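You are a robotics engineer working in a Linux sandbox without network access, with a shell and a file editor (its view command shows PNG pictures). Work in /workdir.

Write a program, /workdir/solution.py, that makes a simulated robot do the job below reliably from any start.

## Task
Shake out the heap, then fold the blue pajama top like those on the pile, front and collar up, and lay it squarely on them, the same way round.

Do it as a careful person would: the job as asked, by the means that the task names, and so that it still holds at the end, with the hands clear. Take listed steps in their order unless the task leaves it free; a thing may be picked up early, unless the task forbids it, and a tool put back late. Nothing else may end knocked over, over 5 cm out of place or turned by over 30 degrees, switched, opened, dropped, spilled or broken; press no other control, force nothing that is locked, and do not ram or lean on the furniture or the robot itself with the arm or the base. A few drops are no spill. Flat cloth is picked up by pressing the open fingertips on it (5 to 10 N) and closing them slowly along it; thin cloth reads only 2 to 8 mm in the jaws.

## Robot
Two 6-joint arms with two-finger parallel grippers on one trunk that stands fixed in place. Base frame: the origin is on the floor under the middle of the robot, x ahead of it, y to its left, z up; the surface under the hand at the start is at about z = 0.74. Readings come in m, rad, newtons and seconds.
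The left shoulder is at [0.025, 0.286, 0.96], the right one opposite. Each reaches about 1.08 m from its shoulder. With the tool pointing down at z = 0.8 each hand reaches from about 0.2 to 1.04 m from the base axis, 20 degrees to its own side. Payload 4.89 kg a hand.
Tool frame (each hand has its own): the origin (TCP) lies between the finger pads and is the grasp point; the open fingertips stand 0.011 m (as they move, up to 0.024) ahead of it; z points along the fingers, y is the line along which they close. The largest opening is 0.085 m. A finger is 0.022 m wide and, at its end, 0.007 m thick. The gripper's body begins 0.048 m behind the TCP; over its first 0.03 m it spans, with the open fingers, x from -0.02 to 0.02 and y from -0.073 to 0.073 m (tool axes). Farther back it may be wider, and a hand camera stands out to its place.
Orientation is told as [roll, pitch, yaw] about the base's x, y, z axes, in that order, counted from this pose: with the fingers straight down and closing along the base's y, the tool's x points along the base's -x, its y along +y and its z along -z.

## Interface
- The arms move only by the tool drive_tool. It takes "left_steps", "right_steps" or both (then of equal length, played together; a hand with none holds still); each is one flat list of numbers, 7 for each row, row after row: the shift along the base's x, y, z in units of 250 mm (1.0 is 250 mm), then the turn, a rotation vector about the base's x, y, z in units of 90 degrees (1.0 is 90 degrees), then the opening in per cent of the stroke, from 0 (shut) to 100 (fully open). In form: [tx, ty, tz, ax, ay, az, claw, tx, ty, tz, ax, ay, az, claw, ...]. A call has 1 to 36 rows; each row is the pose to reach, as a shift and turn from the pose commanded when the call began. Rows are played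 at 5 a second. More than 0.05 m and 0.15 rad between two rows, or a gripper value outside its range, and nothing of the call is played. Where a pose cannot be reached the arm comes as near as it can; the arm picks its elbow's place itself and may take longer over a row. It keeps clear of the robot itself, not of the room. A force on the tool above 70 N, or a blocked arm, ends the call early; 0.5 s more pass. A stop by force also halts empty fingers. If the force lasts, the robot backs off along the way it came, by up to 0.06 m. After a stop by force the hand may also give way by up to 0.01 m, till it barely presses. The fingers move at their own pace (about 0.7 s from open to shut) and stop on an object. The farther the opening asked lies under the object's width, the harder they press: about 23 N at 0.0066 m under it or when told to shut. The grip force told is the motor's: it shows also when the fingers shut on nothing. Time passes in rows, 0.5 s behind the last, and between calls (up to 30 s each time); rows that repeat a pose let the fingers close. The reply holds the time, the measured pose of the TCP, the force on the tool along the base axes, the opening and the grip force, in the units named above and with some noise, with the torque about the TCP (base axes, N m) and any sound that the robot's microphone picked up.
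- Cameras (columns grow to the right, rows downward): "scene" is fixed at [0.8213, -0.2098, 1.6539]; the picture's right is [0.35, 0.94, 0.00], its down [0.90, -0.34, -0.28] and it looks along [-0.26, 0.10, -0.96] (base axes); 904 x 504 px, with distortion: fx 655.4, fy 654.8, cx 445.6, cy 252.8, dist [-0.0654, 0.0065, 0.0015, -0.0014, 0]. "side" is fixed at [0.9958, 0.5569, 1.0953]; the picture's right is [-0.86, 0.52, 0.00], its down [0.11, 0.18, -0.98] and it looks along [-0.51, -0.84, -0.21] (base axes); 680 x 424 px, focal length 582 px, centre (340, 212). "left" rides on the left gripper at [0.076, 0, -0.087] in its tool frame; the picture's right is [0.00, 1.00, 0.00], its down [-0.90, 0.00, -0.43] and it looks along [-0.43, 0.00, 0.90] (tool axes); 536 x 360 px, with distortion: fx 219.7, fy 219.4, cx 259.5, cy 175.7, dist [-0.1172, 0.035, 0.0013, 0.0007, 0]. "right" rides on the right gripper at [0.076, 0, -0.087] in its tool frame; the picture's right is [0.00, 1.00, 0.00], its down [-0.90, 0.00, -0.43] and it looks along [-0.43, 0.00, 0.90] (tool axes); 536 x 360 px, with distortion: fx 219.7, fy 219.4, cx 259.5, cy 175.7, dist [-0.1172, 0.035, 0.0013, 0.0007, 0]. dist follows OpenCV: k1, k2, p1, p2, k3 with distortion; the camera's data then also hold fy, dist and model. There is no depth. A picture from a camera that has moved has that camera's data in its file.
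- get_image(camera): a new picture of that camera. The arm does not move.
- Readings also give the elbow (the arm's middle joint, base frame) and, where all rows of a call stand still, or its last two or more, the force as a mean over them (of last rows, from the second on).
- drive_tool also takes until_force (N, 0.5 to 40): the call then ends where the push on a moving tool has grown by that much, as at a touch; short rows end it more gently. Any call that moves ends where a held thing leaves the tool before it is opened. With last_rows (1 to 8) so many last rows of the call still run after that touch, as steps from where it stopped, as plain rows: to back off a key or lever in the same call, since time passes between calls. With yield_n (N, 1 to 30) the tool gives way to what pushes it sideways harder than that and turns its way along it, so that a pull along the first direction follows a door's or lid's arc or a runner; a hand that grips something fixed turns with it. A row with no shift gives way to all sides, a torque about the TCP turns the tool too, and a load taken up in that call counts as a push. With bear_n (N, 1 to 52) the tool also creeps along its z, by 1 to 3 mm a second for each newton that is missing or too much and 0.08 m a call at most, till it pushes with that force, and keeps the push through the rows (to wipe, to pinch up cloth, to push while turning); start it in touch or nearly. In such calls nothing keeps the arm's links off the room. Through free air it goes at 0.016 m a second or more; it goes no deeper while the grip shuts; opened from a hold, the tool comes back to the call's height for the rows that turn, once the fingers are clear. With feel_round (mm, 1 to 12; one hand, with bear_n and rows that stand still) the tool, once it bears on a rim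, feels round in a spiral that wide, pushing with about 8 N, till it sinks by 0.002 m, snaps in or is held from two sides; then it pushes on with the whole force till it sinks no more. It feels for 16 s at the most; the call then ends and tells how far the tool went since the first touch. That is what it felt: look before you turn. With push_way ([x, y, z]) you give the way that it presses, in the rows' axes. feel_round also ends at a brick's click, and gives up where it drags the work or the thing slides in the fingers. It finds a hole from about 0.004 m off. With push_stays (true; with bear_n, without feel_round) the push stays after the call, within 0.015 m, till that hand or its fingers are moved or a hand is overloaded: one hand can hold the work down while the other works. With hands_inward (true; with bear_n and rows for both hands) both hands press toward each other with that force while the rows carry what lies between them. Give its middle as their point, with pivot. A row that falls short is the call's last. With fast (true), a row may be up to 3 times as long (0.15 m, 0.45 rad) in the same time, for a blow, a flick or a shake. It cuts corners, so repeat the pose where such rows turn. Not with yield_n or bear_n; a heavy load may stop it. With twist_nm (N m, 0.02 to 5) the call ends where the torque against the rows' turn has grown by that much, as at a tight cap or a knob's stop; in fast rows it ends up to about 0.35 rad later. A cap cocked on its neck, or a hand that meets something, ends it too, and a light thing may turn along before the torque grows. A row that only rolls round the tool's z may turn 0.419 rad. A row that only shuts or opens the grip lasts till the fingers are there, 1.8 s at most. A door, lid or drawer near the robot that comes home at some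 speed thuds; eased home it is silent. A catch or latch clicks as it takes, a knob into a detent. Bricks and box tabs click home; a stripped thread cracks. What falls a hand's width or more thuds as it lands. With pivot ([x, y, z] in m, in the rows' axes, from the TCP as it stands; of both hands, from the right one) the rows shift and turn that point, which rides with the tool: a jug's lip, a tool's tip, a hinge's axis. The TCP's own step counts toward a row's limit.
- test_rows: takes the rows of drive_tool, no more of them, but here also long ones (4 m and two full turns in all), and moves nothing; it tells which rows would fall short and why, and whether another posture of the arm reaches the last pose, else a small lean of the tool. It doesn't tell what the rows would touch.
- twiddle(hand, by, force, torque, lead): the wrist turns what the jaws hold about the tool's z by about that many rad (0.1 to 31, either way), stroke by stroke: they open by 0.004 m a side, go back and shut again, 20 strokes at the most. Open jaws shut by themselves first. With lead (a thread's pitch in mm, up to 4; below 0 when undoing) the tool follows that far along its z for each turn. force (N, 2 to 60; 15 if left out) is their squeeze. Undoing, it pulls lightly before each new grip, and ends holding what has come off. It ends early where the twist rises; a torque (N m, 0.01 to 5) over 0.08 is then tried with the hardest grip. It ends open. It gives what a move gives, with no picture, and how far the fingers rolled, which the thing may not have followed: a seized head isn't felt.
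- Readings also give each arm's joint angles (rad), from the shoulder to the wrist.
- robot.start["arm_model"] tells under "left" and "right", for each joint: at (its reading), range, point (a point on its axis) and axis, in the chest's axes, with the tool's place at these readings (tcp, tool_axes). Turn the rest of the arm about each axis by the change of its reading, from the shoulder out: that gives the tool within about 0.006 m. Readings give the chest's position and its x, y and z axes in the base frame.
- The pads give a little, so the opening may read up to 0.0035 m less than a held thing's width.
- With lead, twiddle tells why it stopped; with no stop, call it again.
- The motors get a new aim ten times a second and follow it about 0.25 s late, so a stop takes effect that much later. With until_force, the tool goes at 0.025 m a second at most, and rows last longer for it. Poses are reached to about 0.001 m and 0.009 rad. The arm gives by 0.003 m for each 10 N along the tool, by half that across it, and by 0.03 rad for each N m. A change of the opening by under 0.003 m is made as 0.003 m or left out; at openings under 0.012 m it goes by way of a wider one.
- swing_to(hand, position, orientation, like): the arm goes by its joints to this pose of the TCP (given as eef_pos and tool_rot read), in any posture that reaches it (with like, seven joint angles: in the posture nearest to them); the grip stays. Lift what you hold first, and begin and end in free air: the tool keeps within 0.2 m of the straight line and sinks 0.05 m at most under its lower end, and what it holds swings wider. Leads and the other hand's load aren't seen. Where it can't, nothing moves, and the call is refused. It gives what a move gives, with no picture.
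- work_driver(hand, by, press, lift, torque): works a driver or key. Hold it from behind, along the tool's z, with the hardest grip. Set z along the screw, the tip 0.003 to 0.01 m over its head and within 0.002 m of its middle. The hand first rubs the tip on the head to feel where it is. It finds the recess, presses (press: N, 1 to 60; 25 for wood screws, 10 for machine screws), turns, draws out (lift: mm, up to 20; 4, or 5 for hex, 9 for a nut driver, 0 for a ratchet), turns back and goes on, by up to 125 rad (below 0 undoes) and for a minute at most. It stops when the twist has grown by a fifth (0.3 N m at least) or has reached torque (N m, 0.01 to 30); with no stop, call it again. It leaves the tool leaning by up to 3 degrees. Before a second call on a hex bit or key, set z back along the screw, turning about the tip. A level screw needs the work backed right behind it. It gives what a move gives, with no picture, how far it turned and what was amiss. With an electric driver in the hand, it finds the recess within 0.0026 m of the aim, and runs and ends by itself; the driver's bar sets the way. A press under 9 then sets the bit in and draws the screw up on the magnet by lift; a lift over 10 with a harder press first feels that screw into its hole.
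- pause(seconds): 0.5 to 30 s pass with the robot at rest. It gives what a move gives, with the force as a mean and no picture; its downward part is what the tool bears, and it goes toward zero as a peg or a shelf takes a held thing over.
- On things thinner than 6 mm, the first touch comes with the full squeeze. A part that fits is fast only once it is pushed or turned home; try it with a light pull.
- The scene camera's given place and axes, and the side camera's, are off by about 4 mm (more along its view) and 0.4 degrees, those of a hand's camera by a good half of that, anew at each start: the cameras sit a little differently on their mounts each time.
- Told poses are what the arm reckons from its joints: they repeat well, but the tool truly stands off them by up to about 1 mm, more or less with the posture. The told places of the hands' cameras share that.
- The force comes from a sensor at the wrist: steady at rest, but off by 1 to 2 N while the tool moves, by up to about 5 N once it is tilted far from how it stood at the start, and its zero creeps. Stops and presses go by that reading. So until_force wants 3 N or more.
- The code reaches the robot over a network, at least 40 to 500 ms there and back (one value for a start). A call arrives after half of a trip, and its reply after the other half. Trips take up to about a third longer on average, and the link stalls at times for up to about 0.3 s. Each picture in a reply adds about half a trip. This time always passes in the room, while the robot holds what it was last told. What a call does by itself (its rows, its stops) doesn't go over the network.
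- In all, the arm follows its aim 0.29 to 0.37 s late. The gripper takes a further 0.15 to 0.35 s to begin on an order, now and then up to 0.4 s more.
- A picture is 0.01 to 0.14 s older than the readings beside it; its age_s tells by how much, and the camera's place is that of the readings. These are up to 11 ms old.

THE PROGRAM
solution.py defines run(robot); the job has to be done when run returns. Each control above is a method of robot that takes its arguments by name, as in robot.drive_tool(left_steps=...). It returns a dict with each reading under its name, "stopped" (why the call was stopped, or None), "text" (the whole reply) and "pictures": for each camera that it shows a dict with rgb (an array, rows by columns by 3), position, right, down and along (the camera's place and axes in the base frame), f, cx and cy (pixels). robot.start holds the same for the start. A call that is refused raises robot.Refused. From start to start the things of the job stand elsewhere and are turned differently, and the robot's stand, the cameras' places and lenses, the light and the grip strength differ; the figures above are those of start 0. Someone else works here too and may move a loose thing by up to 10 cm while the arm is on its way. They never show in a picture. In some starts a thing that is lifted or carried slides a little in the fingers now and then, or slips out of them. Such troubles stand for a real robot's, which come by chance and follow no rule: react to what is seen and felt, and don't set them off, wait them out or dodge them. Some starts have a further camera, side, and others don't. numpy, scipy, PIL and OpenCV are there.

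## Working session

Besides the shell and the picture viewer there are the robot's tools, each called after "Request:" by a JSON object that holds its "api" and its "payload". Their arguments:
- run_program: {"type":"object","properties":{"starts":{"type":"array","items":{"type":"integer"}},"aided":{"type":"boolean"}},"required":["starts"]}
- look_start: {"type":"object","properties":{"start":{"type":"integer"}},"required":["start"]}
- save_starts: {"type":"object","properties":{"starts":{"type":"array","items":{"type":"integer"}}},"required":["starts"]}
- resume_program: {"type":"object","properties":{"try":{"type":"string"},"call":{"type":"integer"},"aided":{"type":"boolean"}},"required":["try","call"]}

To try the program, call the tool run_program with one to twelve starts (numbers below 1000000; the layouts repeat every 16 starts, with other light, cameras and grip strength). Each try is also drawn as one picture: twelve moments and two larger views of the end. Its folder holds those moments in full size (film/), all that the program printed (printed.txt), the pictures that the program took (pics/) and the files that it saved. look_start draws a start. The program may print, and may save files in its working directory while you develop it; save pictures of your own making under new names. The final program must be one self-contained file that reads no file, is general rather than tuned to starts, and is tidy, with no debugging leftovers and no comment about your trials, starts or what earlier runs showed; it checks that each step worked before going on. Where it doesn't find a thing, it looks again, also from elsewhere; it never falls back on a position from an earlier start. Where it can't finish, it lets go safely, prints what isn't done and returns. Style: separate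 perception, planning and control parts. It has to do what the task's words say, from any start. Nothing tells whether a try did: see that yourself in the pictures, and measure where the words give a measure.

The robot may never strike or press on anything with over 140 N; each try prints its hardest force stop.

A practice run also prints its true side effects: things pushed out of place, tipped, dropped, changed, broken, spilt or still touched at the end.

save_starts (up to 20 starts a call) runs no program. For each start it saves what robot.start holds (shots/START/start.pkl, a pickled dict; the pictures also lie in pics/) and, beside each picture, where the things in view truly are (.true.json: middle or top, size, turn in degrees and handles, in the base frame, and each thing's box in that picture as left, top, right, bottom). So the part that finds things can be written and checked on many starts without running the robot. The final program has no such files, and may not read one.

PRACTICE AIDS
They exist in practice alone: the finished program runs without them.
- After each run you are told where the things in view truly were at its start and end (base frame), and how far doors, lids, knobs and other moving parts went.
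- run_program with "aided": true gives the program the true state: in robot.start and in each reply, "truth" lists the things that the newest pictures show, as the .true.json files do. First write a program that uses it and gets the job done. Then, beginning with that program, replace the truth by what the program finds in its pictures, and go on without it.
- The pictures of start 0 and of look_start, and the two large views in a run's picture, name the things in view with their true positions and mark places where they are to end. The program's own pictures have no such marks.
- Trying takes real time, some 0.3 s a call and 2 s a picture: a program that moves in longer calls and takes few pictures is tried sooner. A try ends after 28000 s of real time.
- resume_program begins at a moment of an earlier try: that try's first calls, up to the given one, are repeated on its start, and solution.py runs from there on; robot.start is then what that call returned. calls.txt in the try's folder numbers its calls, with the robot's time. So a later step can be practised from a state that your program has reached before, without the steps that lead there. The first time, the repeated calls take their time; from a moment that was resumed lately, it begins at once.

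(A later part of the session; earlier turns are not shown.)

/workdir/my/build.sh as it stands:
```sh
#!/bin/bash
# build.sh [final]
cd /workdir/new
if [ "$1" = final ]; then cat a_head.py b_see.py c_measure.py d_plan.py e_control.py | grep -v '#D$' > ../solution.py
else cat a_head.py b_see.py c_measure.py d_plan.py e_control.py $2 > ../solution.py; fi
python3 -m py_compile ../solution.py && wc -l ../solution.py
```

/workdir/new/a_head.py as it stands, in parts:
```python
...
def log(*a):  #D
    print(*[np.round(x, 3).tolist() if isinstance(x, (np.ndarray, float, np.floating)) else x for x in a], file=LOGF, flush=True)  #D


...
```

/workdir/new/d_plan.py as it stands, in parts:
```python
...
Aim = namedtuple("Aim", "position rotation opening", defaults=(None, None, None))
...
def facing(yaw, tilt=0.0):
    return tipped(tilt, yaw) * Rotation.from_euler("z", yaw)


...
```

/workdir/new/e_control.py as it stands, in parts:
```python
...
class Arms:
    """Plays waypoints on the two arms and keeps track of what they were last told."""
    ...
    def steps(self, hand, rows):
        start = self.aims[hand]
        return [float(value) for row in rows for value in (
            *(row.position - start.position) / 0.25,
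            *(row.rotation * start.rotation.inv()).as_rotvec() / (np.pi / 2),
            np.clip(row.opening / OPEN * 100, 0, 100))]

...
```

```bash
cd /workdir; cat my/kin.py my/dry.py my/lg.py my/hv.py my/vs.py; ls runs/018_start35; cat runs/018_start35/calls.txt | cut -c1-260 | tail -20; cat runs/018_start35/log.txt | tail -40
```

```text
import numpy as np
from scipy.spatial.transform import Rotation as Rot
from util import start
M=start(0)['arm_model']
DOWN=np.diag([-1.,1.,-1.])
J=[0,1,3,4,5,6]
def fk(h,q,full=False):
    m=M[h];R=np.eye(3);t=np.zeros(3);pts=[];axs=[]
    for j,a in zip(J,q):
        p=np.array(m['point'][j]);ax=np.array(m['axis'][j]);ax=ax/np.linalg.norm(ax)
        pts.append(R@p+t+[0,0,.96]);axs.append(R@ax)
        r=Rot.from_rotvec(ax*(a-m['at'][j])).as_matrix()
        t=t+R@(p-r@p);R=R@r
    P=R@m['tcp']+t+[0,0,.96];A=R@np.array(m['tool_axes']).T
    return (P,A,np.array(pts),np.array(axs)) if full else (P,A)
def ik(h,P,rot,q0=None,it=40):
    m=M[h];q=np.array([m['at'][j] for j in J]) if q0 is None else np.array(q0,float)
    rg=np.array([m['range'][j] for j in J]);T=rot.as_matrix()@DOWN
    for i in range(it):
        p,A,pts,axs=fk(h,q,True)
        e=np.r_[P-p,0.3*Rot.from_matrix(T@A.T).as_rotvec()]
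        if np.linalg.norm(e)<2e-4:break
        Jm=np.vstack([np.cross(axs,p-pts).T,0.3*axs.T])
        dq=Jm.T@np.linalg.solve(Jm@Jm.T+1e-4*np.eye(6),e)
        dq*=min(1,0.3/np.abs(dq).max())
        q=np.clip(q+dq,rg[:,0],rg[:,1])
    return q,np.linalg.norm(e)
def rpy(r=0,p=0,y=0): return Rot.from_euler('xyz',[r,p,y])
def track(h,poses,q=None,n=8):
    if q is None: q=np.array([M[h]['at'][j] for j in J])
    out=[]
    for P,r in poses:
        p,A=fk(h,q);r0=Rot.from_matrix(A@DOWN);rv=(r*r0.inv()).as_rotvec();w=0;dq=0
        for k in range(1,n+1):
            q1,e=ik(h,p+(np.array(P)-p)*k/n,Rot.from_rotvec(rv*k/n)*r0,q,it=15);w=max(w,e);dq=max(dq,np.abs(q1-q).max());q=q1
        out.append((q,e,w,dq))
    return out
import sys,os
sys.path.insert(0,'/workdir/my');sys.path.insert(0,'/workdir');os.makedirs('/tmp/fk',exist_ok=True);os.chdir('/tmp/fk');os.system('rm -f *')
import fake,kin,solution as S,util,glob,numpy as np,cv2,time,json
class W:
    def __init__(s,n):
        s.f=fake.Fake(n);T=json.load(open(glob.glob(f'/workdir/shots/{n}/pics/*scene.true.json')[0]));T=T if isinstance(T,list) else T['things']
        s.pile=S.Frame(T[1]['centre'][:2],np.radians(T[1]['yaw']+90));s.edge=0.57 if n in(4,6,8) else 0.52
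        s.polys=[np.array(T[0]['centre'][:2])+0.1*np.array([S.direction(a) for a in np.arange(0,6.2,1.26)])];s.motif=None;s.loaded=False;s.draw()
        old=s.f.drive_tool;s.clear=9
        def dt(**k):
            r=old(**k)
            if all(q is not None for q in s.f.q.values()):
                P=[]
                for h in S.HANDS:
                    p,A,pts,ax=kin.fk(h,s.f.q[h],True);pts=np.vstack([pts[2:],p-0.1*A[:,2]]);P.append(np.vstack([np.linspace(a,b,12) for a,b in zip(pts,pts[1:])]))
                s.clear=min(s.clear,np.linalg.norm(P[0][:,None]-P[1],axis=2).min())
            return r
        s.f.drive_tool=dt
    def draw(s):
        p=dict(position=np.array([0.8,0,3.]),right=np.array([0,1.,0]),down=np.array([1.,0,0]),along=np.array([0,0,-1.]),f=1130.,cx=600,cy=300)
        im=np.full((600,1200,3),(200,188,158),np.uint8);im[:int(300+(s.edge-0.8)*501)]=(100,90,80)
        def fill(P,c): cv2.fillPoly(im,[util.project(p,np.c_[P,np.full(len(P),.745)]).astype(np.int32)],c)
        fill(np.array([s.pile.point(a*.122,b*.108) for a,b in((1,1),(1,-1),(-1,-1),(-1,1))]),(60,75,125) if s.loaded else (190,120,125))
        for P in s.polys: fill(P,(60,75,125))
        if s.motif is not None: fill(s.motif+0.03*np.array([[1,1],[1,-1],[-1,-1],[-1,1]]),(240,230,150))
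        p['rgb']=im;s.f.world=p
pp=S.push_paths
def hook(pile,push):
    a=w.pile.heading+push.quarters*np.pi/2+push.turn/2;w.pile=S.Frame(w.pile.origin+push.travel*S.direction(a),w.pile.heading+push.turn);w.draw()
    P=pp(pile,push);print('   push',np.round(push,2),'->',w.pile.origin.round(3),round(w.pile.heading,2),'lean %.2f'%np.arccos(-P[1][0].aims['right'].rotation.apply(S.DOWN)[2]));return P
S.push_paths=hook
S.collar_is_at_far_end=lambda *a:True
fit=S.ShapeFitter();S.ShapeFitter=lambda:fit
for n in map(int,sys.argv[2:]):
    w=W(n);J=S.Job(w.f);J.get_bearings();print('==',n,J.place.edge,J.place.pile.frame.origin,J.place.pile[1:],w.f.t)
    J.make_room()
    hem=max(w.edge+0.01,0.555);flat=S.OUTLINE+[hem+0.23,0]
    if 'o' in sys.argv[1]:
        J.hang_from_corners(J.survey());print('hang',w.f.t)
        for rot,front in ((0,1),(0,0),(1.57,1),(-1.57,1),(1.57,0),(3.14,1),(3.14,0),(0.6,1),(2.4,1)):
            c=np.array([w.edge+0.26,0]);w.polys=[S.OUTLINE@S.turning(rot).T+c];w.motif=c+0.085*S.direction(rot) if front else None;w.draw()
            v=J.survey();lay=J.choose_lay(v,S.Upright.through_collar(v),[]);t=w.f.t;w.clear=9
            if lay: J.arms.pinch(lay.grips);J.spread(lay,0.3 if lay.name=="hem" else 0.37)
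            print(rot,front,lay and (lay.name,lay.toward,lay.slant,[g.point.round(2) for g in lay.grips.values()]),round(w.f.t-t),'clear %.2f'%w.clear)
    w.polys=[np.c_[flat[:,0],flat[:,1].clip(-.21,.21)]];w.motif=np.array([hem+0.3,0]);w.draw()
    top=J.shake_out()
    for side in (1,-1):
        g=S.side_grips(top,side,J.place.pile);p=S.side_fold_path(top,side,g);w.clear=9;J.arms.pinch(g);J.arms.move(p);J.survey();print('side',w.f.t,'clear %.2f'%w.clear,[round(x.tilt,2) for x in g.values()])
    w.polys=[np.c_[flat[:,0],flat[:,1].clip(-.097,.097)]];w.draw();w.clear=9
    print(J.lay_on_pile(J.check_strip(S.Upright(J.survey(),top.frame))),w.f.t,'clear %.2f'%w.clear)
    w.polys=[];w.motif=None;w.loaded=True;w.draw();J.tidy_up();print('end',w.f.t,time.process_time())
    if 't' in sys.argv[1]: J.take_off_pile.__func__(type('X',(S.Job,),{'locate_pile':lambda *a:0})) if 0 else None
import sys,re
for s in sys.argv[2].split(','):
    print('==',s);line=''
    for l in open(f'/workdir/runs/{sys.argv[1]}_start{s}/log.txt'):
        l=l.rstrip()
        if 'as much as was asked' in l: continue
        if re.match(r'v\d+ (open|flat)',l): print(line);line=re.sub(r' cpu.*|#\d+ ','',l)
        elif l.startswith('  chord'): line+=' c'+l[8:]
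        elif l.startswith('  lie'): line+=' | lie '+' '.join(l.split()[1:3])+' '+''.join('-' if x=='None' else 'x' for x in re.findall(r'None|\[[-0-9., ]+\]',l.split(None,3)[3]))
        elif l.startswith('  ->'): line+=l.replace("'it is not spread with the collar away from the robot'",'')
        elif re.match(r'  MISHAP|  stop|END|RESULT|  REFUSED',l): line+=' !'+l[:140]
        elif l.startswith('  taut'): line+=' span %.2f'%(lambda m:float(m[0].split(',')[1])-float(m[1].split(',')[1]))(re.findall(r' p\[(.*?)\]',l))
    print(line)
import sys,glob,os
from util import *
ims=[]
for d in sys.argv[1].split(','):
  for f in sorted(sum([glob.glob(f'/workdir/runs/{d}/{p}.png') for p in sys.argv[2].split(',')],[])):
    im=cv2.imread(f)[:,:,::-1]
    if 'p_hem' in f: im=cv2.resize(im[130:330,100:420][::-1,::-1],(544,340),interpolation=cv2.INTER_CUBIC)[:,62:482]
    elif 'laid' in f: im=cv2.resize(im[85:255,105:315],(420,340),interpolation=cv2.INTER_CUBIC)
    im=np.ascontiguousarray(im)
    cv2.putText(im,d.replace('start','')+' '+os.path.basename(f)[:-4],(2,12),0,0.45,(255,255,255),1);ims.append(im)
out=tile(ims,int(sys.argv[3]));save('/workdir/my/m0.png',out);print(out.shape)
import sys,glob,os
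from util import *
# vs.py runprefix starts(comma) [pattern] [scale] [cols]
pat=sys.argv[3] if len(sys.argv)>3 else 'v*'; sc=float(sys.argv[4]) if len(sys.argv)>4 else 0.6
rows=[]
for s in sys.argv[2].split(','):
    ims=[]
    for f in sorted(sum([glob.glob(f'/workdir/runs/{sys.argv[1]}_start{s}/{p}.png') for p in pat.split(',')],[])):
        im=cv2.imread(f)[:,:,::-1]
        if im.shape[1]==950: im=im[60:400,290:730]
        im=cv2.resize(im,None,fx=sc,fy=sc,interpolation=cv2.INTER_AREA if sc<1 else cv2.INTER_CUBIC)
        cv2.putText(im,s+' '+os.path.basename(f)[1:-4],(2,12),0,0.45,(255,255,255),1);ims.append(im)
    if ims: rows.append(ims)
if len(sys.argv)>5: out=tile(sum(rows,[]),int(sys.argv[5]))
else:
    n=max(map(len,rows)); out=tile(sum([r+[r[0]*0]*(n-len(r)) for r in rows],[]),n)
save('/workdir/my/m0.png',out);print(out.shape)
calls.txt
film
film.png
log.txt
pics
printed.txt
solution.py
v01_start.png
v02_pile.png
v03_open.png
v04_trail.png
v05_trail.png
v06_open.png
v07_flat.png
26 71.0 s drive_tool
27 79.7 s drive_tool
28 82.1 s drive_tool
29 82.4 s get_image
30 82.8 s get_image
31 92.1 s drive_tool
32 99.5 s drive_tool
33 100.6 s drive_tool
34 101.8 s drive_tool
35 104.2 s drive_tool
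36 105.6 s drive_tool
37 107.0 s swing_to
38 108.4 s drive_tool
39 110.7 s drive_tool
40 112.3 s swing_to
41 113.5 s drive_tool
42 114.6 s drive_tool
43 116.0 s drive_tool
44 118.8 s swing_to
45 121.1 s drive_tool
  stop stopped in row 4 (right hand): the force on the tool changed by as much as was asked; the commanded pose now lies on the row's line, as far along as the tool got ('right', [0.864, -0.547, 0.765], [0.864, -0.547, 0.7919])
edge 0.522 pile top 0.782
v02 pile #7 t=11 cpu 1 area 0.025 
  box [0.843, -0.531] 0.197 0.229 0.206
  seams [1.74399995803833, 0.9810000061988831, 0.7960000038146973, 0.8420000076293945]
v03 open #10 t=15 cpu 1 area 0.03 
  -> hang ['it is not spread with the collar away from the robot']
  pinch ('right', [0.826, -0.187, -0.815, 0.0])
  pinched #11 t=21 l p[0.5516, 0.4505, 1.1005] F[-0.4, 0.2, -0.5] gap 0.0851| r p[0.8279, -0.1859, 0.7673] F[0.9, 0.7, 9.5] gap 0.0056|
v04 trail #13 t=30 cpu 2 area 0.058 
  chord 0.468
  pinch ('left', [0.637, 0.054, -1.156, 0.0])
  pinched #14 t=34 l p[0.6379, 0.0538, 0.7664] F[0.7, 0.6, 8.0] gap 0.0037| r p[0.7125, -0.3792, 0.8598] F[0.0, -0.3, 0.2] gap 0.0048|
v05 trail #16 t=41 cpu 2 area 0.093 
  chord 0.506
  pinch ('right', [0.753, -0.08, 1.497, 0.0])
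  pinched #17 t=46 l p[0.7121, 0.38, 0.9206] F[0.0, 0.1, 0.4] gap 0.0030| r p[0.7547, -0.0786, 0.7663] F[0.5, -0.5, 7.6] gap 0.0037|
  stop stopped in row 2 (right hand): the force on the tool changed by as much as was asked; the commanded pose now lies on the row's line, as far along as the tool got ('left', [0.762, 0.285, 1.24], [0.7619, 0.2802, 1.24]) ('right', [0.762, -0.285, 1.24], [0.7625, -0.2798, 1.2398])
  taut #19 t=51 l p[0.7619, 0.2802, 1.24] F[-0.1, -1.0, 0.2] gap 0.0033| r p[0.7625, -0.2798, 1.2398] F[-0.2, 2.0, -0.1] gap 0.0037|
  lie 0.883 True [[0.56, 0.27], [0.81, 0.05], [0.67, -0.28], [0.81, 0.05]]
v06 open #23 t=61 cpu 2 area 0.089 
  -> ('tips', True) ['it is not spread with the collar away from the robot']
  pinch ('left', [0.572, 0.26, -0.861, 0.0]) ('right', [0.797, 0.047, 0.265, 0.0])
  pinched #24 t=66 l p[0.5717, 0.2603, 0.7651] F[-0.1, -0.1, 3.2] gap 0.0037| r p[0.7971, 0.0482, 0.7677] F[-0.4, 1.0, 7.8] gap 0.0022|
  stop stopped in row 2 (right hand): the force on the tool changed by as much as was asked; the commanded pose now lies on the row's line, as far along as the tool got ('left', [0.762, 0.285, 1.24], [0.7624, 0.1698, 1.2399]) ('right', [0.762, -0.285, 1.24], [0.7622, -0.1693, 1.2402])
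  taut #26 t=71 l p[0.7624, 0.1698, 1.2399] F[-0.1, -1.5, -0.7] gap 0.0037| r p[0.7622, -0.1693, 1.2402] F[-1.0, 2.5, -0.2] gap 0.0022|
  flat [0.529, -0.002] -0.04 collar [0.477, -0.0, -0.078, 0.235] motif [0.31, 0.004] 32.24 half 0.155 0.152
v07 flat #30 t=82 cpu 3 area 0.157 
  pinch ('left', [0.956, 0.078, -0.04, 0.25]) ('right', [0.548, 0.095, -0.04, 0.0])
  pinched #31 t=92 l p[0.9497, 0.0785, 0.7678] F[0.1, 1.6, 3.4] gap 0.0044| r p[0.5482, 0.0952, 0.767] F[-1.0, 1.0, 9.0] gap 0.0030|
  stop time: 100.6 / left_eef_pos: [0.9516, 0.139, 0.8795] / left_tool_rot: [-0.614, -0.204, 0.101] / left_wrist_force: [-0.2, 0.4, -0.5] / left_wrist_torque: [-0.07, 0.01, 0.0] / left_finger_gap: 0.0244 / left_finger_force: 0.2 / left_joint angles: [0.014, 1.061, 0.0, 0.826, 2.168, 0.984, 0.136] / left_elbow: [0.431, 0.4079, 1.1671] / right_eef_pos: [0.5501, 0.1483, 0.8293] / right_tool_rot: [-0.351, 0.0, -0.042] / right_wri ('left', [0.612, 0.13, 1.17], [0.9516, 0.139, 0.8795]) ('right', [0.612, -0.13, 1.17], [0.5501, 0.1483, 0.8293])
  stop time: 101.8 / left_eef_pos: [0.9519, 0.1391, 0.8794] / left_tool_rot: [-0.614, -0.204, 0.101] / left_wrist_force: [0.1, 0.5, -0.9] / left_wrist_torque: [-0.13, 0.02, -0.02] / left_finger_gap: 0.0244 / left_finger_force: 0.1 / left_joint angles: [0.014, 1.063, 0.0, 0.824, 2.166, 0.984, 0.136] / left_elbow: [0.431, 0.4079, 1.1671] / right_eef_pos: [0.5499, 0.1484, 0.8639] / right_tool_rot: [-0.351, 0.0, -0.042] / right_w ('left', [0.612, 0.13, 1.17], [0.9519, 0.1391, 0.8794]) ('right', [0.612, -0.13, 1.17], [0.5499, 0.1484, 0.8639])
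  stop time: 104.2 / left_eef_pos: [0.6447, 0.1309, 1.1421] / left_tool_rot: [-0.056, -0.16, 0.005] / left_wrist_force: [1.3, 0.8, -0.2] / left_wrist_torque: [-0.11, 0.18, -0.07] / left_finger_gap: 0.0851 / left_finger_force: 0.1 / left_joint angles: [0.248, 0.253, 0.0, 1.337, 1.759, 1.557, 0.25] / left_elbow: [0.1621, 0.3869, 1.371] / left hand out of reach, approached as far as the arm can: row 6 (row 6: the arm would m ('left', [0.612, 0.13, 1.17], [0.6447, 0.1309, 1.1421])
  stop time: 105.6 / left_eef_pos: [0.6449, 0.1307, 1.1423] / left_tool_rot: [-0.056, -0.159, 0.005] / left_wrist_force: [1.0, 0.5, 0.0] / left_wrist_torque: [-0.08, 0.15, -0.05] / left_finger_gap: 0.0851 / left_finger_force: 0.1 / left_joint angles: [0.248, 0.255, 0.0, 1.333, 1.756, 1.557, 0.25] / left_elbow: [0.1621, 0.3869, 1.371] / right_eef_pos: [0.5496, 0.1479, 0.8634] / right_tool_rot: [-0.351, 0.002, -0.042] / right_w ('right', [0.612, -0.13, 1.17], [0.5496, 0.1479, 0.8634])
  stop time: 108.4 / left_eef_pos: [0.6325, 0.1302, 1.1529] / left_tool_rot: [-0.031, -0.156, 0.002] / left_wrist_force: [-1.0, 0.7, 0.3] / left_wrist_torque: [-0.11, -0.13, -0.04] / left_finger_gap: 0.0851 / left_finger_force: 0.0 / left_joint angles: [0.262, 0.236, 0.0, 1.326, 1.721, 1.581, 0.26] / left_elbow: [0.1541, 0.387, 1.3729] / left hand out of reach, approached as far as the arm can: row 2 (row 2: the arm would ('left', [0.612, 0.13, 1.17], [0.6325, 0.1302, 1.1529])
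  stop time: 110.7 / left_eef_pos: [0.6326, 0.1302, 1.1526] / left_tool_rot: [-0.031, -0.154, 0.002] / left_wrist_force: [-0.7, 1.0, 0.2] / left_wrist_torque: [-0.15, -0.09, -0.04] / left_finger_gap: 0.0851 / left_finger_force: 0.1 / left_joint angles: [0.262, 0.237, 0.0, 1.326, 1.719, 1.581, 0.26] / left_elbow: [0.1541, 0.387, 1.3729] / right_eef_pos: [0.5313, 0.1083, 0.9118] / right_tool_rot: [-0.421, 0.023, 0.012] / right_ ('right', [0.612, -0.13, 1.17], [0.5313, 0.1083, 0.9118])
  stop stopped in row 2 (left hand): the arm was blocked (hand on the other arm); the commanded pose is now the measured one ('left', [0.552, 0.45, 1.1], [0.6324, 0.1285, 1.158]) ('right', [0.552, -0.45, 1.1], [0.4752, -0.0137, 1.0297])
  stop stopped in row 2 (left hand): the arm was blocked (hand on the other arm); the commanded pose is now the measured one ('left', [0.552, 0.45, 1.1], [0.6324, 0.1285, 1.1581]) ('right', [0.552, -0.45, 1.1], [0.4751, -0.0136, 1.0298])
  stop time: 116.0 / left_eef_pos: [0.6322, 0.13, 1.1582] / left_tool_rot: [-0.005, -0.117, 0.026] / left_wrist_force: [0.6, 0.2, -0.8] / left_wrist_torque: [-0.07, 0.0, 0.03] / left_finger_gap: 0.0851 / left_finger_force: 0.0 / left_joint angles: [0.271, 0.264, 0.0, 1.265, 1.641, 1.6, 0.295] / left_elbow: [0.1651, 0.3841, 1.37] / left hand out of reach, approached as far as the arm can: row 2 (row 2: the arm would meet t ('left', [0.552, 0.45, 1.1], [0.6322, 0.13, 1.1582])
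END ['the top is not shaken out, folded and laid on the pile', 'an arm is blocked'] 121.1
```

```bash
cd /workdir; grep -n "stop\|pinch \|MISHAP" runs/018_start36/log.txt | grep -v "as much as was asked" | cut -c1-700 | grep -B1 -A1 "stop"; echo; grep -n "stop\|pinch \|MISHAP" runs/018_start38/log.txt | grep -v "as much as was asked" | cut -c1-700 | grep -B1 -A1 "stop"; echo; grep -n "stop\|pinch \|MISHAP" runs/018_start43/log.txt | grep -v "as much as was asked" | cut -c1-700 | grep -B1 -A1 "stop"; grep -rn "test_rows" my/*.py src/*.py | head
```

```text
31:  pinch ('left', [0.614, -0.147, -1.255, 0.0]) ('right', [0.924, -0.139, -1.099, 0.35])
32:  stop time: 87.0 / left_eef_pos: [0.6277, -0.0634, 0.9344] / left_tool_rot: [0.019, -0.049, -0.884] / left_wrist_force: [0.2, 0.1, 0.1] / left_wrist_torque: [0.0, 0.02, 0.0] / left_finger_gap: 0.0456 / left_finger_force: 0.0 / left_joint angles: [0.525, 0.634, 0.0, 1.279, 1.965, 1.573, -0.358] / left_elbow: [0.2741, 0.2879, 1.302] / left hand out of reach, approached as far as the arm can: row 4 (row 4: the arm would mee ('left', [0.614, -0.147, 0.763], [0.6277, -0.0634, 0.9344]) ('right', [0.92, -0.131, 0.766], [0.8691, -0.1313, 0.901])
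33:  MISHAP an arm fell short
37:  pinch ('left', [0.615, -0.147, -1.265, 0.0]) ('right', [0.924, -0.139, -1.092, 0.35])
38:  stop time: 94.3 / left_eef_pos: [0.6295, -0.0557, 0.9441] / left_tool_rot: [0.024, -0.047, -0.841] / left_wrist_force: [0.0, 0.3, 0.7] / left_wrist_torque: [-0.05, 0.02, 0.01] / left_finger_gap: 0.0448 / left_finger_force: 0.0 / left_joint angles: [0.517, 0.62, 0.0, 1.278, 1.95, 1.578, -0.325] / left_elbow: [0.271, 0.292, 1.3058] / left hand out of reach, approached as far as the arm can: row 4 (row 4: the arm would mee ('left', [0.615, -0.147, 0.763], [0.6295, -0.0557, 0.9441]) ('right', [0.92, -0.131, 0.766], [0.8683, -0.1322, 0.9039])
39:  MISHAP an arm fell short

36:  pinch ('left', [0.681, -0.176, 0.932, 0.0]) ('right', [1.002, -0.244, -0.853, 0.55])
37:  stop time: 102.9 / left_eef_pos: [0.6737, -0.0878, 0.9288] / left_tool_rot: [-0.003, -0.04, 0.672] / left_wrist_force: [-0.3, 0.7, -0.2] / left_wrist_torque: [-0.12, -0.04, -0.02] / left_finger_gap: 0.0449 / left_finger_force: 0.1 / left_joint angles: [0.534, 0.787, 0.0, 1.019, 1.824, 1.607, 1.204] / left_elbow: [0.3159, 0.2609, 1.2598] / left hand out of reach, approached as far as the arm can: row 4 (row 4: the arm wo ('left', [0.681, -0.176, 0.763], [0.6737, -0.0878, 0.9288]) ('right', [0.994, -0.235, 0.765], [0.926, -0.2142, 0.9028])
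38:  MISHAP an arm fell short
--
49:  pinch ('left', [0.683, -0.171, 0.946, 0.0]) ('right', [1.0, -0.243, -0.842, 0.5])
50:  stop time: 130.1 / left_eef_pos: [0.6762, -0.1022, 0.911] / left_tool_rot: [-0.009, -0.032, 0.731] / left_wrist_force: [-0.2, 0.4, -0.4] / left_wrist_torque: [-0.08, -0.02, 0.0] / left_finger_gap: 0.0452 / left_finger_force: 0.0 / left_joint angles: [0.545, 0.829, 0.0, 0.991, 1.836, 1.597, 1.274] / left_elbow: [0.3241, 0.252, 1.247] / left hand out of reach, approached as far as the arm can: row 4 (row 4: the arm would  ('left', [0.683, -0.171, 0.763], [0.6762, -0.1022, 0.911]) ('right', [0.992, -0.234, 0.766], [0.9257, -0.2144, 0.903])
51:  MISHAP an arm fell short
--
86:  pinch ('left', [0.642, -0.114, -1.133, 0.0]) ('right', [0.974, -0.117, -0.697, 0.55])
87:  stop stopped in row 4 (left hand): the arm was blocked (arm near the other arm); the commanded pose is now the measured one ('left', [0.642, -0.114, 0.763], [0.652, 0.025, 1.0267]) ('right', [0.964, -0.109, 0.765], [0.7908, -0.1196, 1.0323])
88:  MISHAP stopped in row 4 (left hand): the arm was blocked (arm near the other arm); the commanded pose is now the measured one
94:  pinch ('left', [0.6, 0.167, -1.247, 0.0]) ('right', [0.973, -0.116, -0.62, 0.5])

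40:  pinch ('left', [0.972, 0.071, -0.065, 0.35]) ('right', [0.564, 0.097, -0.065, 0.0])
42:  stop time: 114.0 / left_eef_pos: [0.9671, 0.1308, 0.8779] / left_tool_rot: [-0.621, -0.284, 0.143] / left_wrist_force: [0.4, 0.2, 0.4] / left_wrist_torque: [-0.01, 0.05, -0.1] / left_finger_gap: 0.0237 / left_finger_force: 0.0 / left_joint angles: [0.028, 1.08, 0.0, 0.834, 2.309, 1.007, 0.195] / left_elbow: [0.4349, 0.4019, 1.16] / right_eef_pos: [0.5678, 0.1517, 0.8302] / right_tool_rot: [-0.359, -0.004, -0.07] / right_wri ('left', [0.612, 0.13, 1.17], [0.9671, 0.1308, 0.8779]) ('right', [0.612, -0.13, 1.17], [0.5678, 0.1517, 0.8302])
45:  pinch ('right', [0.958, -0.092, -0.132, 0.3]) ('left', [0.566, -0.04, -0.132, 0.0])
```

```bash
cd /workdir; cat my/fake.py; cat my/x_common.py; cat my/x4.py; grep -h "^  flat" runs/018_start*/log.txt | cut -c1-140 | head -60
```

```text
# dry run: kinematic robot with still pictures, to catch crashes and bad rows before a slow run
import sys,pickle,numpy as np,os,time
sys.path.insert(0,'/workdir/my')
from scipy.spatial.transform import Rotation as Rot
import kin,util,cv2
class Refused(Exception): pass
class Fake:
    Refused=Refused
    def __init__(s,n):
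        s.start=util.start(n);s.t=0
        s.p={h:np.array(s.start[h+'_eef_pos']) for h in('left','right')};s.r={h:Rot.from_euler('xyz',s.start[h+'_tool_rot']) for h in s.p};s.g={h:100 for h in s.p}
        s.q={h:None for h in s.p};s.world=s.start['pictures']['scene']
    def reply(s):
        d={'stopped':None,'text':'','time':s.t,'pictures':{}}
        for h in s.p:
            d[h+'_eef_pos']=s.p[h].round(4).tolist();d[h+'_tool_rot']=s.r[h].as_euler('xyz').tolist();d[h+'_wrist_force']=[0,0,0];d[h+'_finger_gap']=max(0.004,s.g[h]*0.00085);d[h+'_finger_force']=20*(s.g[h]<1)
        return d
    def drive_tool(s,left_steps=None,right_steps=None,fast=False,**k):
        for h,st in(('left',left_steps),('right',right_steps)):
            if st is None: continue
            a=np.array(st).reshape(-1,7);assert 1<=len(a)<=36
            p0,r0=s.p[h],s.r[h]
            for i,row in enumerate(a):
                p=p0+row[:3]*.25;r=Rot.from_rotvec(row[3:6]*np.pi/2)*r0
                m=3 if fast else 1
                assert np.linalg.norm(p-s.p[h])<=0.05*m+1e-6 and (r*s.r[h].inv()).magnitude()<=0.15*m+1e-6,(h,i)
                assert 0<=row[6]<=100
                q,e=kin.ik(h,p,r,s.q[h],it=20)
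                if e>2e-3: print('IK short',h,p.round(3),r.as_euler('xyz').round(2),q.round(2),round(e,3))
                elif s.q[h] is not None and np.abs(q-s.q[h]).max()>0.7: print('IK jump',h,p.round(3),s.q[h].round(2),q.round(2))
                s.q[h]=q;s.p[h],s.r[h],s.g[h]=p,r,row[6]
        s.t+=len(a)*.2+.7
        return s.reply()
    def get_image(s,camera):
        d=s.reply();p=dict(s.start['pictures'][camera]);s.t+=.3
        if camera in s.p:
            R=s.r[camera].as_matrix()@kin.DOWN
            p['position']=s.p[camera]+R@[.076,0,-.087];p['right']=R@[0,1,0];p['down']=R@[-.902,0,-.432];p['along']=R@[-.432,0,.902];p['dist']=np.zeros(5)
            v,u=np.mgrid[:360,:536];D=((u-p['cx'])/p['f'])[...,None]*p['right']+((v-p['cy'])/p['fy'])[...,None]*p['down']+p['along']
            W=p['position']+D*((0.745-p['position'][2])/np.minimum(D[...,2],-1e-3))[...,None]
            uv=np.nan_to_num(util.project(s.world,W),nan=-9).astype(np.float32);p['rgb']=cv2.remap(s.world['rgb'],uv[...,0],uv[...,1],cv2.INTER_LINEAR,borderMode=cv2.BORDER_REPLICATE)
        d['pictures']={camera:p};return d
if __name__=='__main__':
    os.makedirs('/tmp/fk',exist_ok=True);os.chdir('/tmp/fk');os.system('rm -f *')
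    sys.path.insert(0,'/workdir');import solution
    for n in sys.argv[1:]:
        f=Fake(int(n));t=time.process_time()
        try: solution.run(f)
        except solution.Lost as e: print('Lost',e)
        print(n,'sim',f.t,'cpu',time.process_time()-t)


def setup(robot, edge, top, x, y, heading):
    job = Job(robot)
    job.pile_top = top
    job.place = Workplace(edge, Box(Frame([x, y], heading), 0.227, 0.204))
    return job


def peek(job, tag, cams=("scene",)):
    for cam in cams:
        try:
            r = job.arms.robot.get_image(camera=cam)
        except Exception as e:
            continue
        t = {t['name']: t for t in r.get('truth') or []}.get('blue pajama top')
        log('peek', tag, cam, t and (t['own_corners'], t['neck'], t['top_z']), *[job.arms.reading[k] for k in ('left_eef_pos', 'right_eef_pos', 'left_wrist_force', 'right_wrist_force')])
        cv2.imwrite('p_%s_%s.png' % (tag, cam), r['pictures'][cam]['rgb'][:, :, ::-1])


def hem_look(job, tag, y=0.0):
    e = job.place.edge
    job.arms.go_free({"right": job.place.aside("right"), "left": Aim(np.array([e - 0.1, y, 0.9]), facing(0, 0.5), OPEN)})
    job.arms.move([Waypoint({"left": Aim(np.array([e - 0.06, y, 0.775]), facing(0, 0.6), OPEN)}), HALT])
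    peek(job, tag, ["left"])


def run(robot):
    job = setup(robot, 0.57, 0.781, 0.712, -0.266, 0.081)
    job.pile_home, job.pile_is_away = Frame([0.793, -0.613], 0.116), True
    job.get_bearings = lambda: None
    global TIME_ALLOWED
    TIME_ALLOWED = 520
    for stage in (job.do, job.tidy_up):
        try:
            stage()
        except (Mishap, Unfinished) as trouble:
            job.undone.append(str(trouble))
    log('END', job.undone, job.arms.reading['time'])
  flat [0.532, 0.009] 0.036 collar [0.458, -0.0, -0.044, 0.265] motif [0.31, -0.06] 28.6 half 0.153 0.095
  flat [0.532, 0.005] -0.083 collar [0.476, -0.0, -0.122, 0.135] motif [0.306, 0.014] 33.72 half 0.16 0.158
  flat [0.539, -0.016] 0.016 collar [0.466, -0.0, 0.01, 0.227] motif [0.288, 0.008] 36.76 half 0.163 0.17
  flat [0.535, 0.001] -0.071 collar [0.473, -0.0, -0.155, 0.231] motif [0.293, 0.013] 32.24 half 0.16 0.165
  flat [0.545, -0.005] -0.044 collar [0.476, -0.0, -0.09, 0.269] motif [0.299, 0.011] 31.72 half 0.166 0.164
  flat [0.529, -0.002] -0.04 collar [0.477, -0.0, -0.078, 0.235] motif [0.31, 0.004] 32.24 half 0.155 0.152
  flat [0.572, -0.003] 0.037 collar [0.452, -0.0, -0.055, 0.149] motif [0.272, 0.012] 34.92 half 0.159 0.159
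  flat [0.53, -0.008] -0.093 collar [0.463, -0.0, -0.045, 0.112] motif [0.287, 0.019] 30.96 half 0.15 0.156
  flat [0.523, -0.006] -0.088 collar [0.468, -0.0, -0.011, 0.092] motif [0.303, 0.018] 23.72 half 0.092 0.089
  flat [0.533, -0.009] 0.098 collar [0.427, -0.0, 0.036, 0.13] motif [0.258, 0.021] 32.68 half 0.145 0.147
  flat [0.561, -0.001] 0.026 collar [0.46, -0.0, 0.01, 0.112] motif [0.294, 0.011] 32.12 half 0.168 0.164
  flat [0.536, 0.011] -0.168 collar [0.435, -0.0, 0.103, 0.329] motif [0.262, 0.096] 16.16 half 0.078 0.126
  flat [0.536, 0.006] -0.036 collar [0.478, -0.0, 0.049, 0.135] motif [0.3, 0.017] 34.48 half 0.163 0.162
  flat [0.561, -0.008] -0.089 collar [0.455, -0.0, -0.008, 0.154] motif [0.281, 0.021] 31.24 half 0.158 0.157
  flat [0.537, -0.004] -0.042 collar [0.47, -0.0, -0.005, 0.119] motif [0.294, 0.016] 33.04 half 0.16 0.166
  flat [0.556, 0.01] -0.166 collar [0.46, -0.0, -0.038, 0.1] motif [0.286, 0.013] 30.76 half 0.129 0.136
  flat [0.559, 0.0] 0.013 collar [0.475, -0.0, 0.056, 0.11] motif [0.298, 0.013] 34.08 half 0.167 0.167
  flat [0.565, -0.001] -0.06 collar [0.455, -0.0, -0.018, 0.124] motif [0.278, 0.011] 31.84 half 0.162 0.166
  flat [0.555, -0.005] 0.017 collar [0.44, -0.0, -0.127, 0.09] motif [0.276, 0.011] 29.04 half 0.142 0.141
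  flat [0.542, -0.009] -0.049 collar [0.471, -0.0, -0.064, 0.217] motif [0.289, 0.007] 31.88 half 0.163 0.165
  flat [0.539, -0.003] 0.001 collar [0.478, -0.0, -0.037, 0.135] motif [0.3, 0.017] 35.96 half 0.169 0.167
  flat [0.539, 0.003] -0.065 collar [0.477, -0.0, -0.043, 0.118] motif [0.299, 0.009] 30.72 half 0.16 0.164
  flat [0.534, 0.014] -0.092 collar [0.473, -0.0, -0.091, 0.106] motif [0.305, 0.006] 24.08 half 0.088 0.085
  flat [0.544, 0.006] 0.038 collar [0.461, -0.0, -0.078, 0.126] motif [0.287, 0.01] 34.24 half 0.156 0.156
```

```bash
cd /workdir; cat > my/x.py <<'EOF'


def run(robot):
    arms = Arms(robot)

    def test(tag, *poses):
        rows = {h: [p[h] for p in poses] for h in poses[0]}
        r = robot.test_rows(**{h + "_steps": arms.steps(h, a) for h, a in rows.items()})
        log(tag, {k: v for k, v in r.items() if k != 'pictures'})

    def A(p, r):
        return Aim(np.array(p), r, 0.04)
    E = lambda *a: Rotation.from_euler('xyz', a)
    test('ok', {'left': A([0.6, 0.2, 0.8], E(0, 0, 0)), 'right': A([0.6, -0.2, 0.8], E(0, 0, 0))})
    test('36', {'left': A([0.614, -0.147, 0.833], facing(-1.255)), 'right': A([0.92, -0.131, 0.836], facing(-1.099, 0.35))},
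         {'left': A([0.614, -0.147, 0.763], facing(-1.255)), 'right': A([0.92, -0.131, 0.766], facing(-1.099, 0.35))})
    test('far', {'left': A([1.3, 0.2, 0.8], E(0, 0, 0)), 'right': A([0.6, -0.2, 0.8], E(0, 0, 0))})
    L = E(-0.614, -0.204, 0.101)
    for dz in (0, 0.05):
        for roll in (-0.35, -0.2, 0):
            for dy in (-0.02, 0, 0.02, 0.04, 0.06, 0.08, 0.1, 0.12):
                test('fold dz %.2f roll %.2f dy %.2f' % (dz, roll, dy),
                     {'left': A([0.95, 0.2, 0.85], L), 'right': A([0.55, -0.05, 0.78], E(roll, 0, -0.04))},
                     {'left': A([0.95, 0.124 + dy, 0.78 + dz], L), 'right': A([0.55, 0.133 + dy, 0.78 + dz], E(roll, 0, -0.04))})
EOF
my/build.sh dev ../my/x.py
```

```text
1410 ../solution.py
```

Request:
{"api": "run_program", "payload": {"starts": [35], "aided": true}}

```text
start 35: the program ran to its end; ended at 15 s after 51 calls; force stops 0; side effects: none; picture: runs/019_start35/film.png
truly, at the start (base frame, m): blue pajama top middle [0.74, -0.108, 0.772], its own corners (two of the hem, then the upper outer ends) [[0.677, -0.097, 0.741], [0.751, -0.111, 0.741], [0.821, -0.197, 0.741], [0.688, -0.174, 0.741]], the middle of its top edge [0.786, -0.218, 0.743], 18% lying open; folded pink pajama top middle [0.846, -0.528, 0.771], turned -79.0 degrees; folded green pajama top middle [0.848, -0.529, 0.75], turned -82.0 degrees
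truly, at the end (base frame, m): blue pajama top middle [0.74, -0.108, 0.772], its own corners (two of the hem, then the upper outer ends) [[0.677, -0.097, 0.741], [0.751, -0.111, 0.741], [0.821, -0.197, 0.741], [0.688, -0.174, 0.741]], the middle of its top edge [0.786, -0.218, 0.743], 18% lying open; folded pink pajama top middle [0.846, -0.528, 0.771], turned -79.0 degrees; folded green pajama top middle [0.848, -0.529, 0.75], turned -82.0 degrees
```

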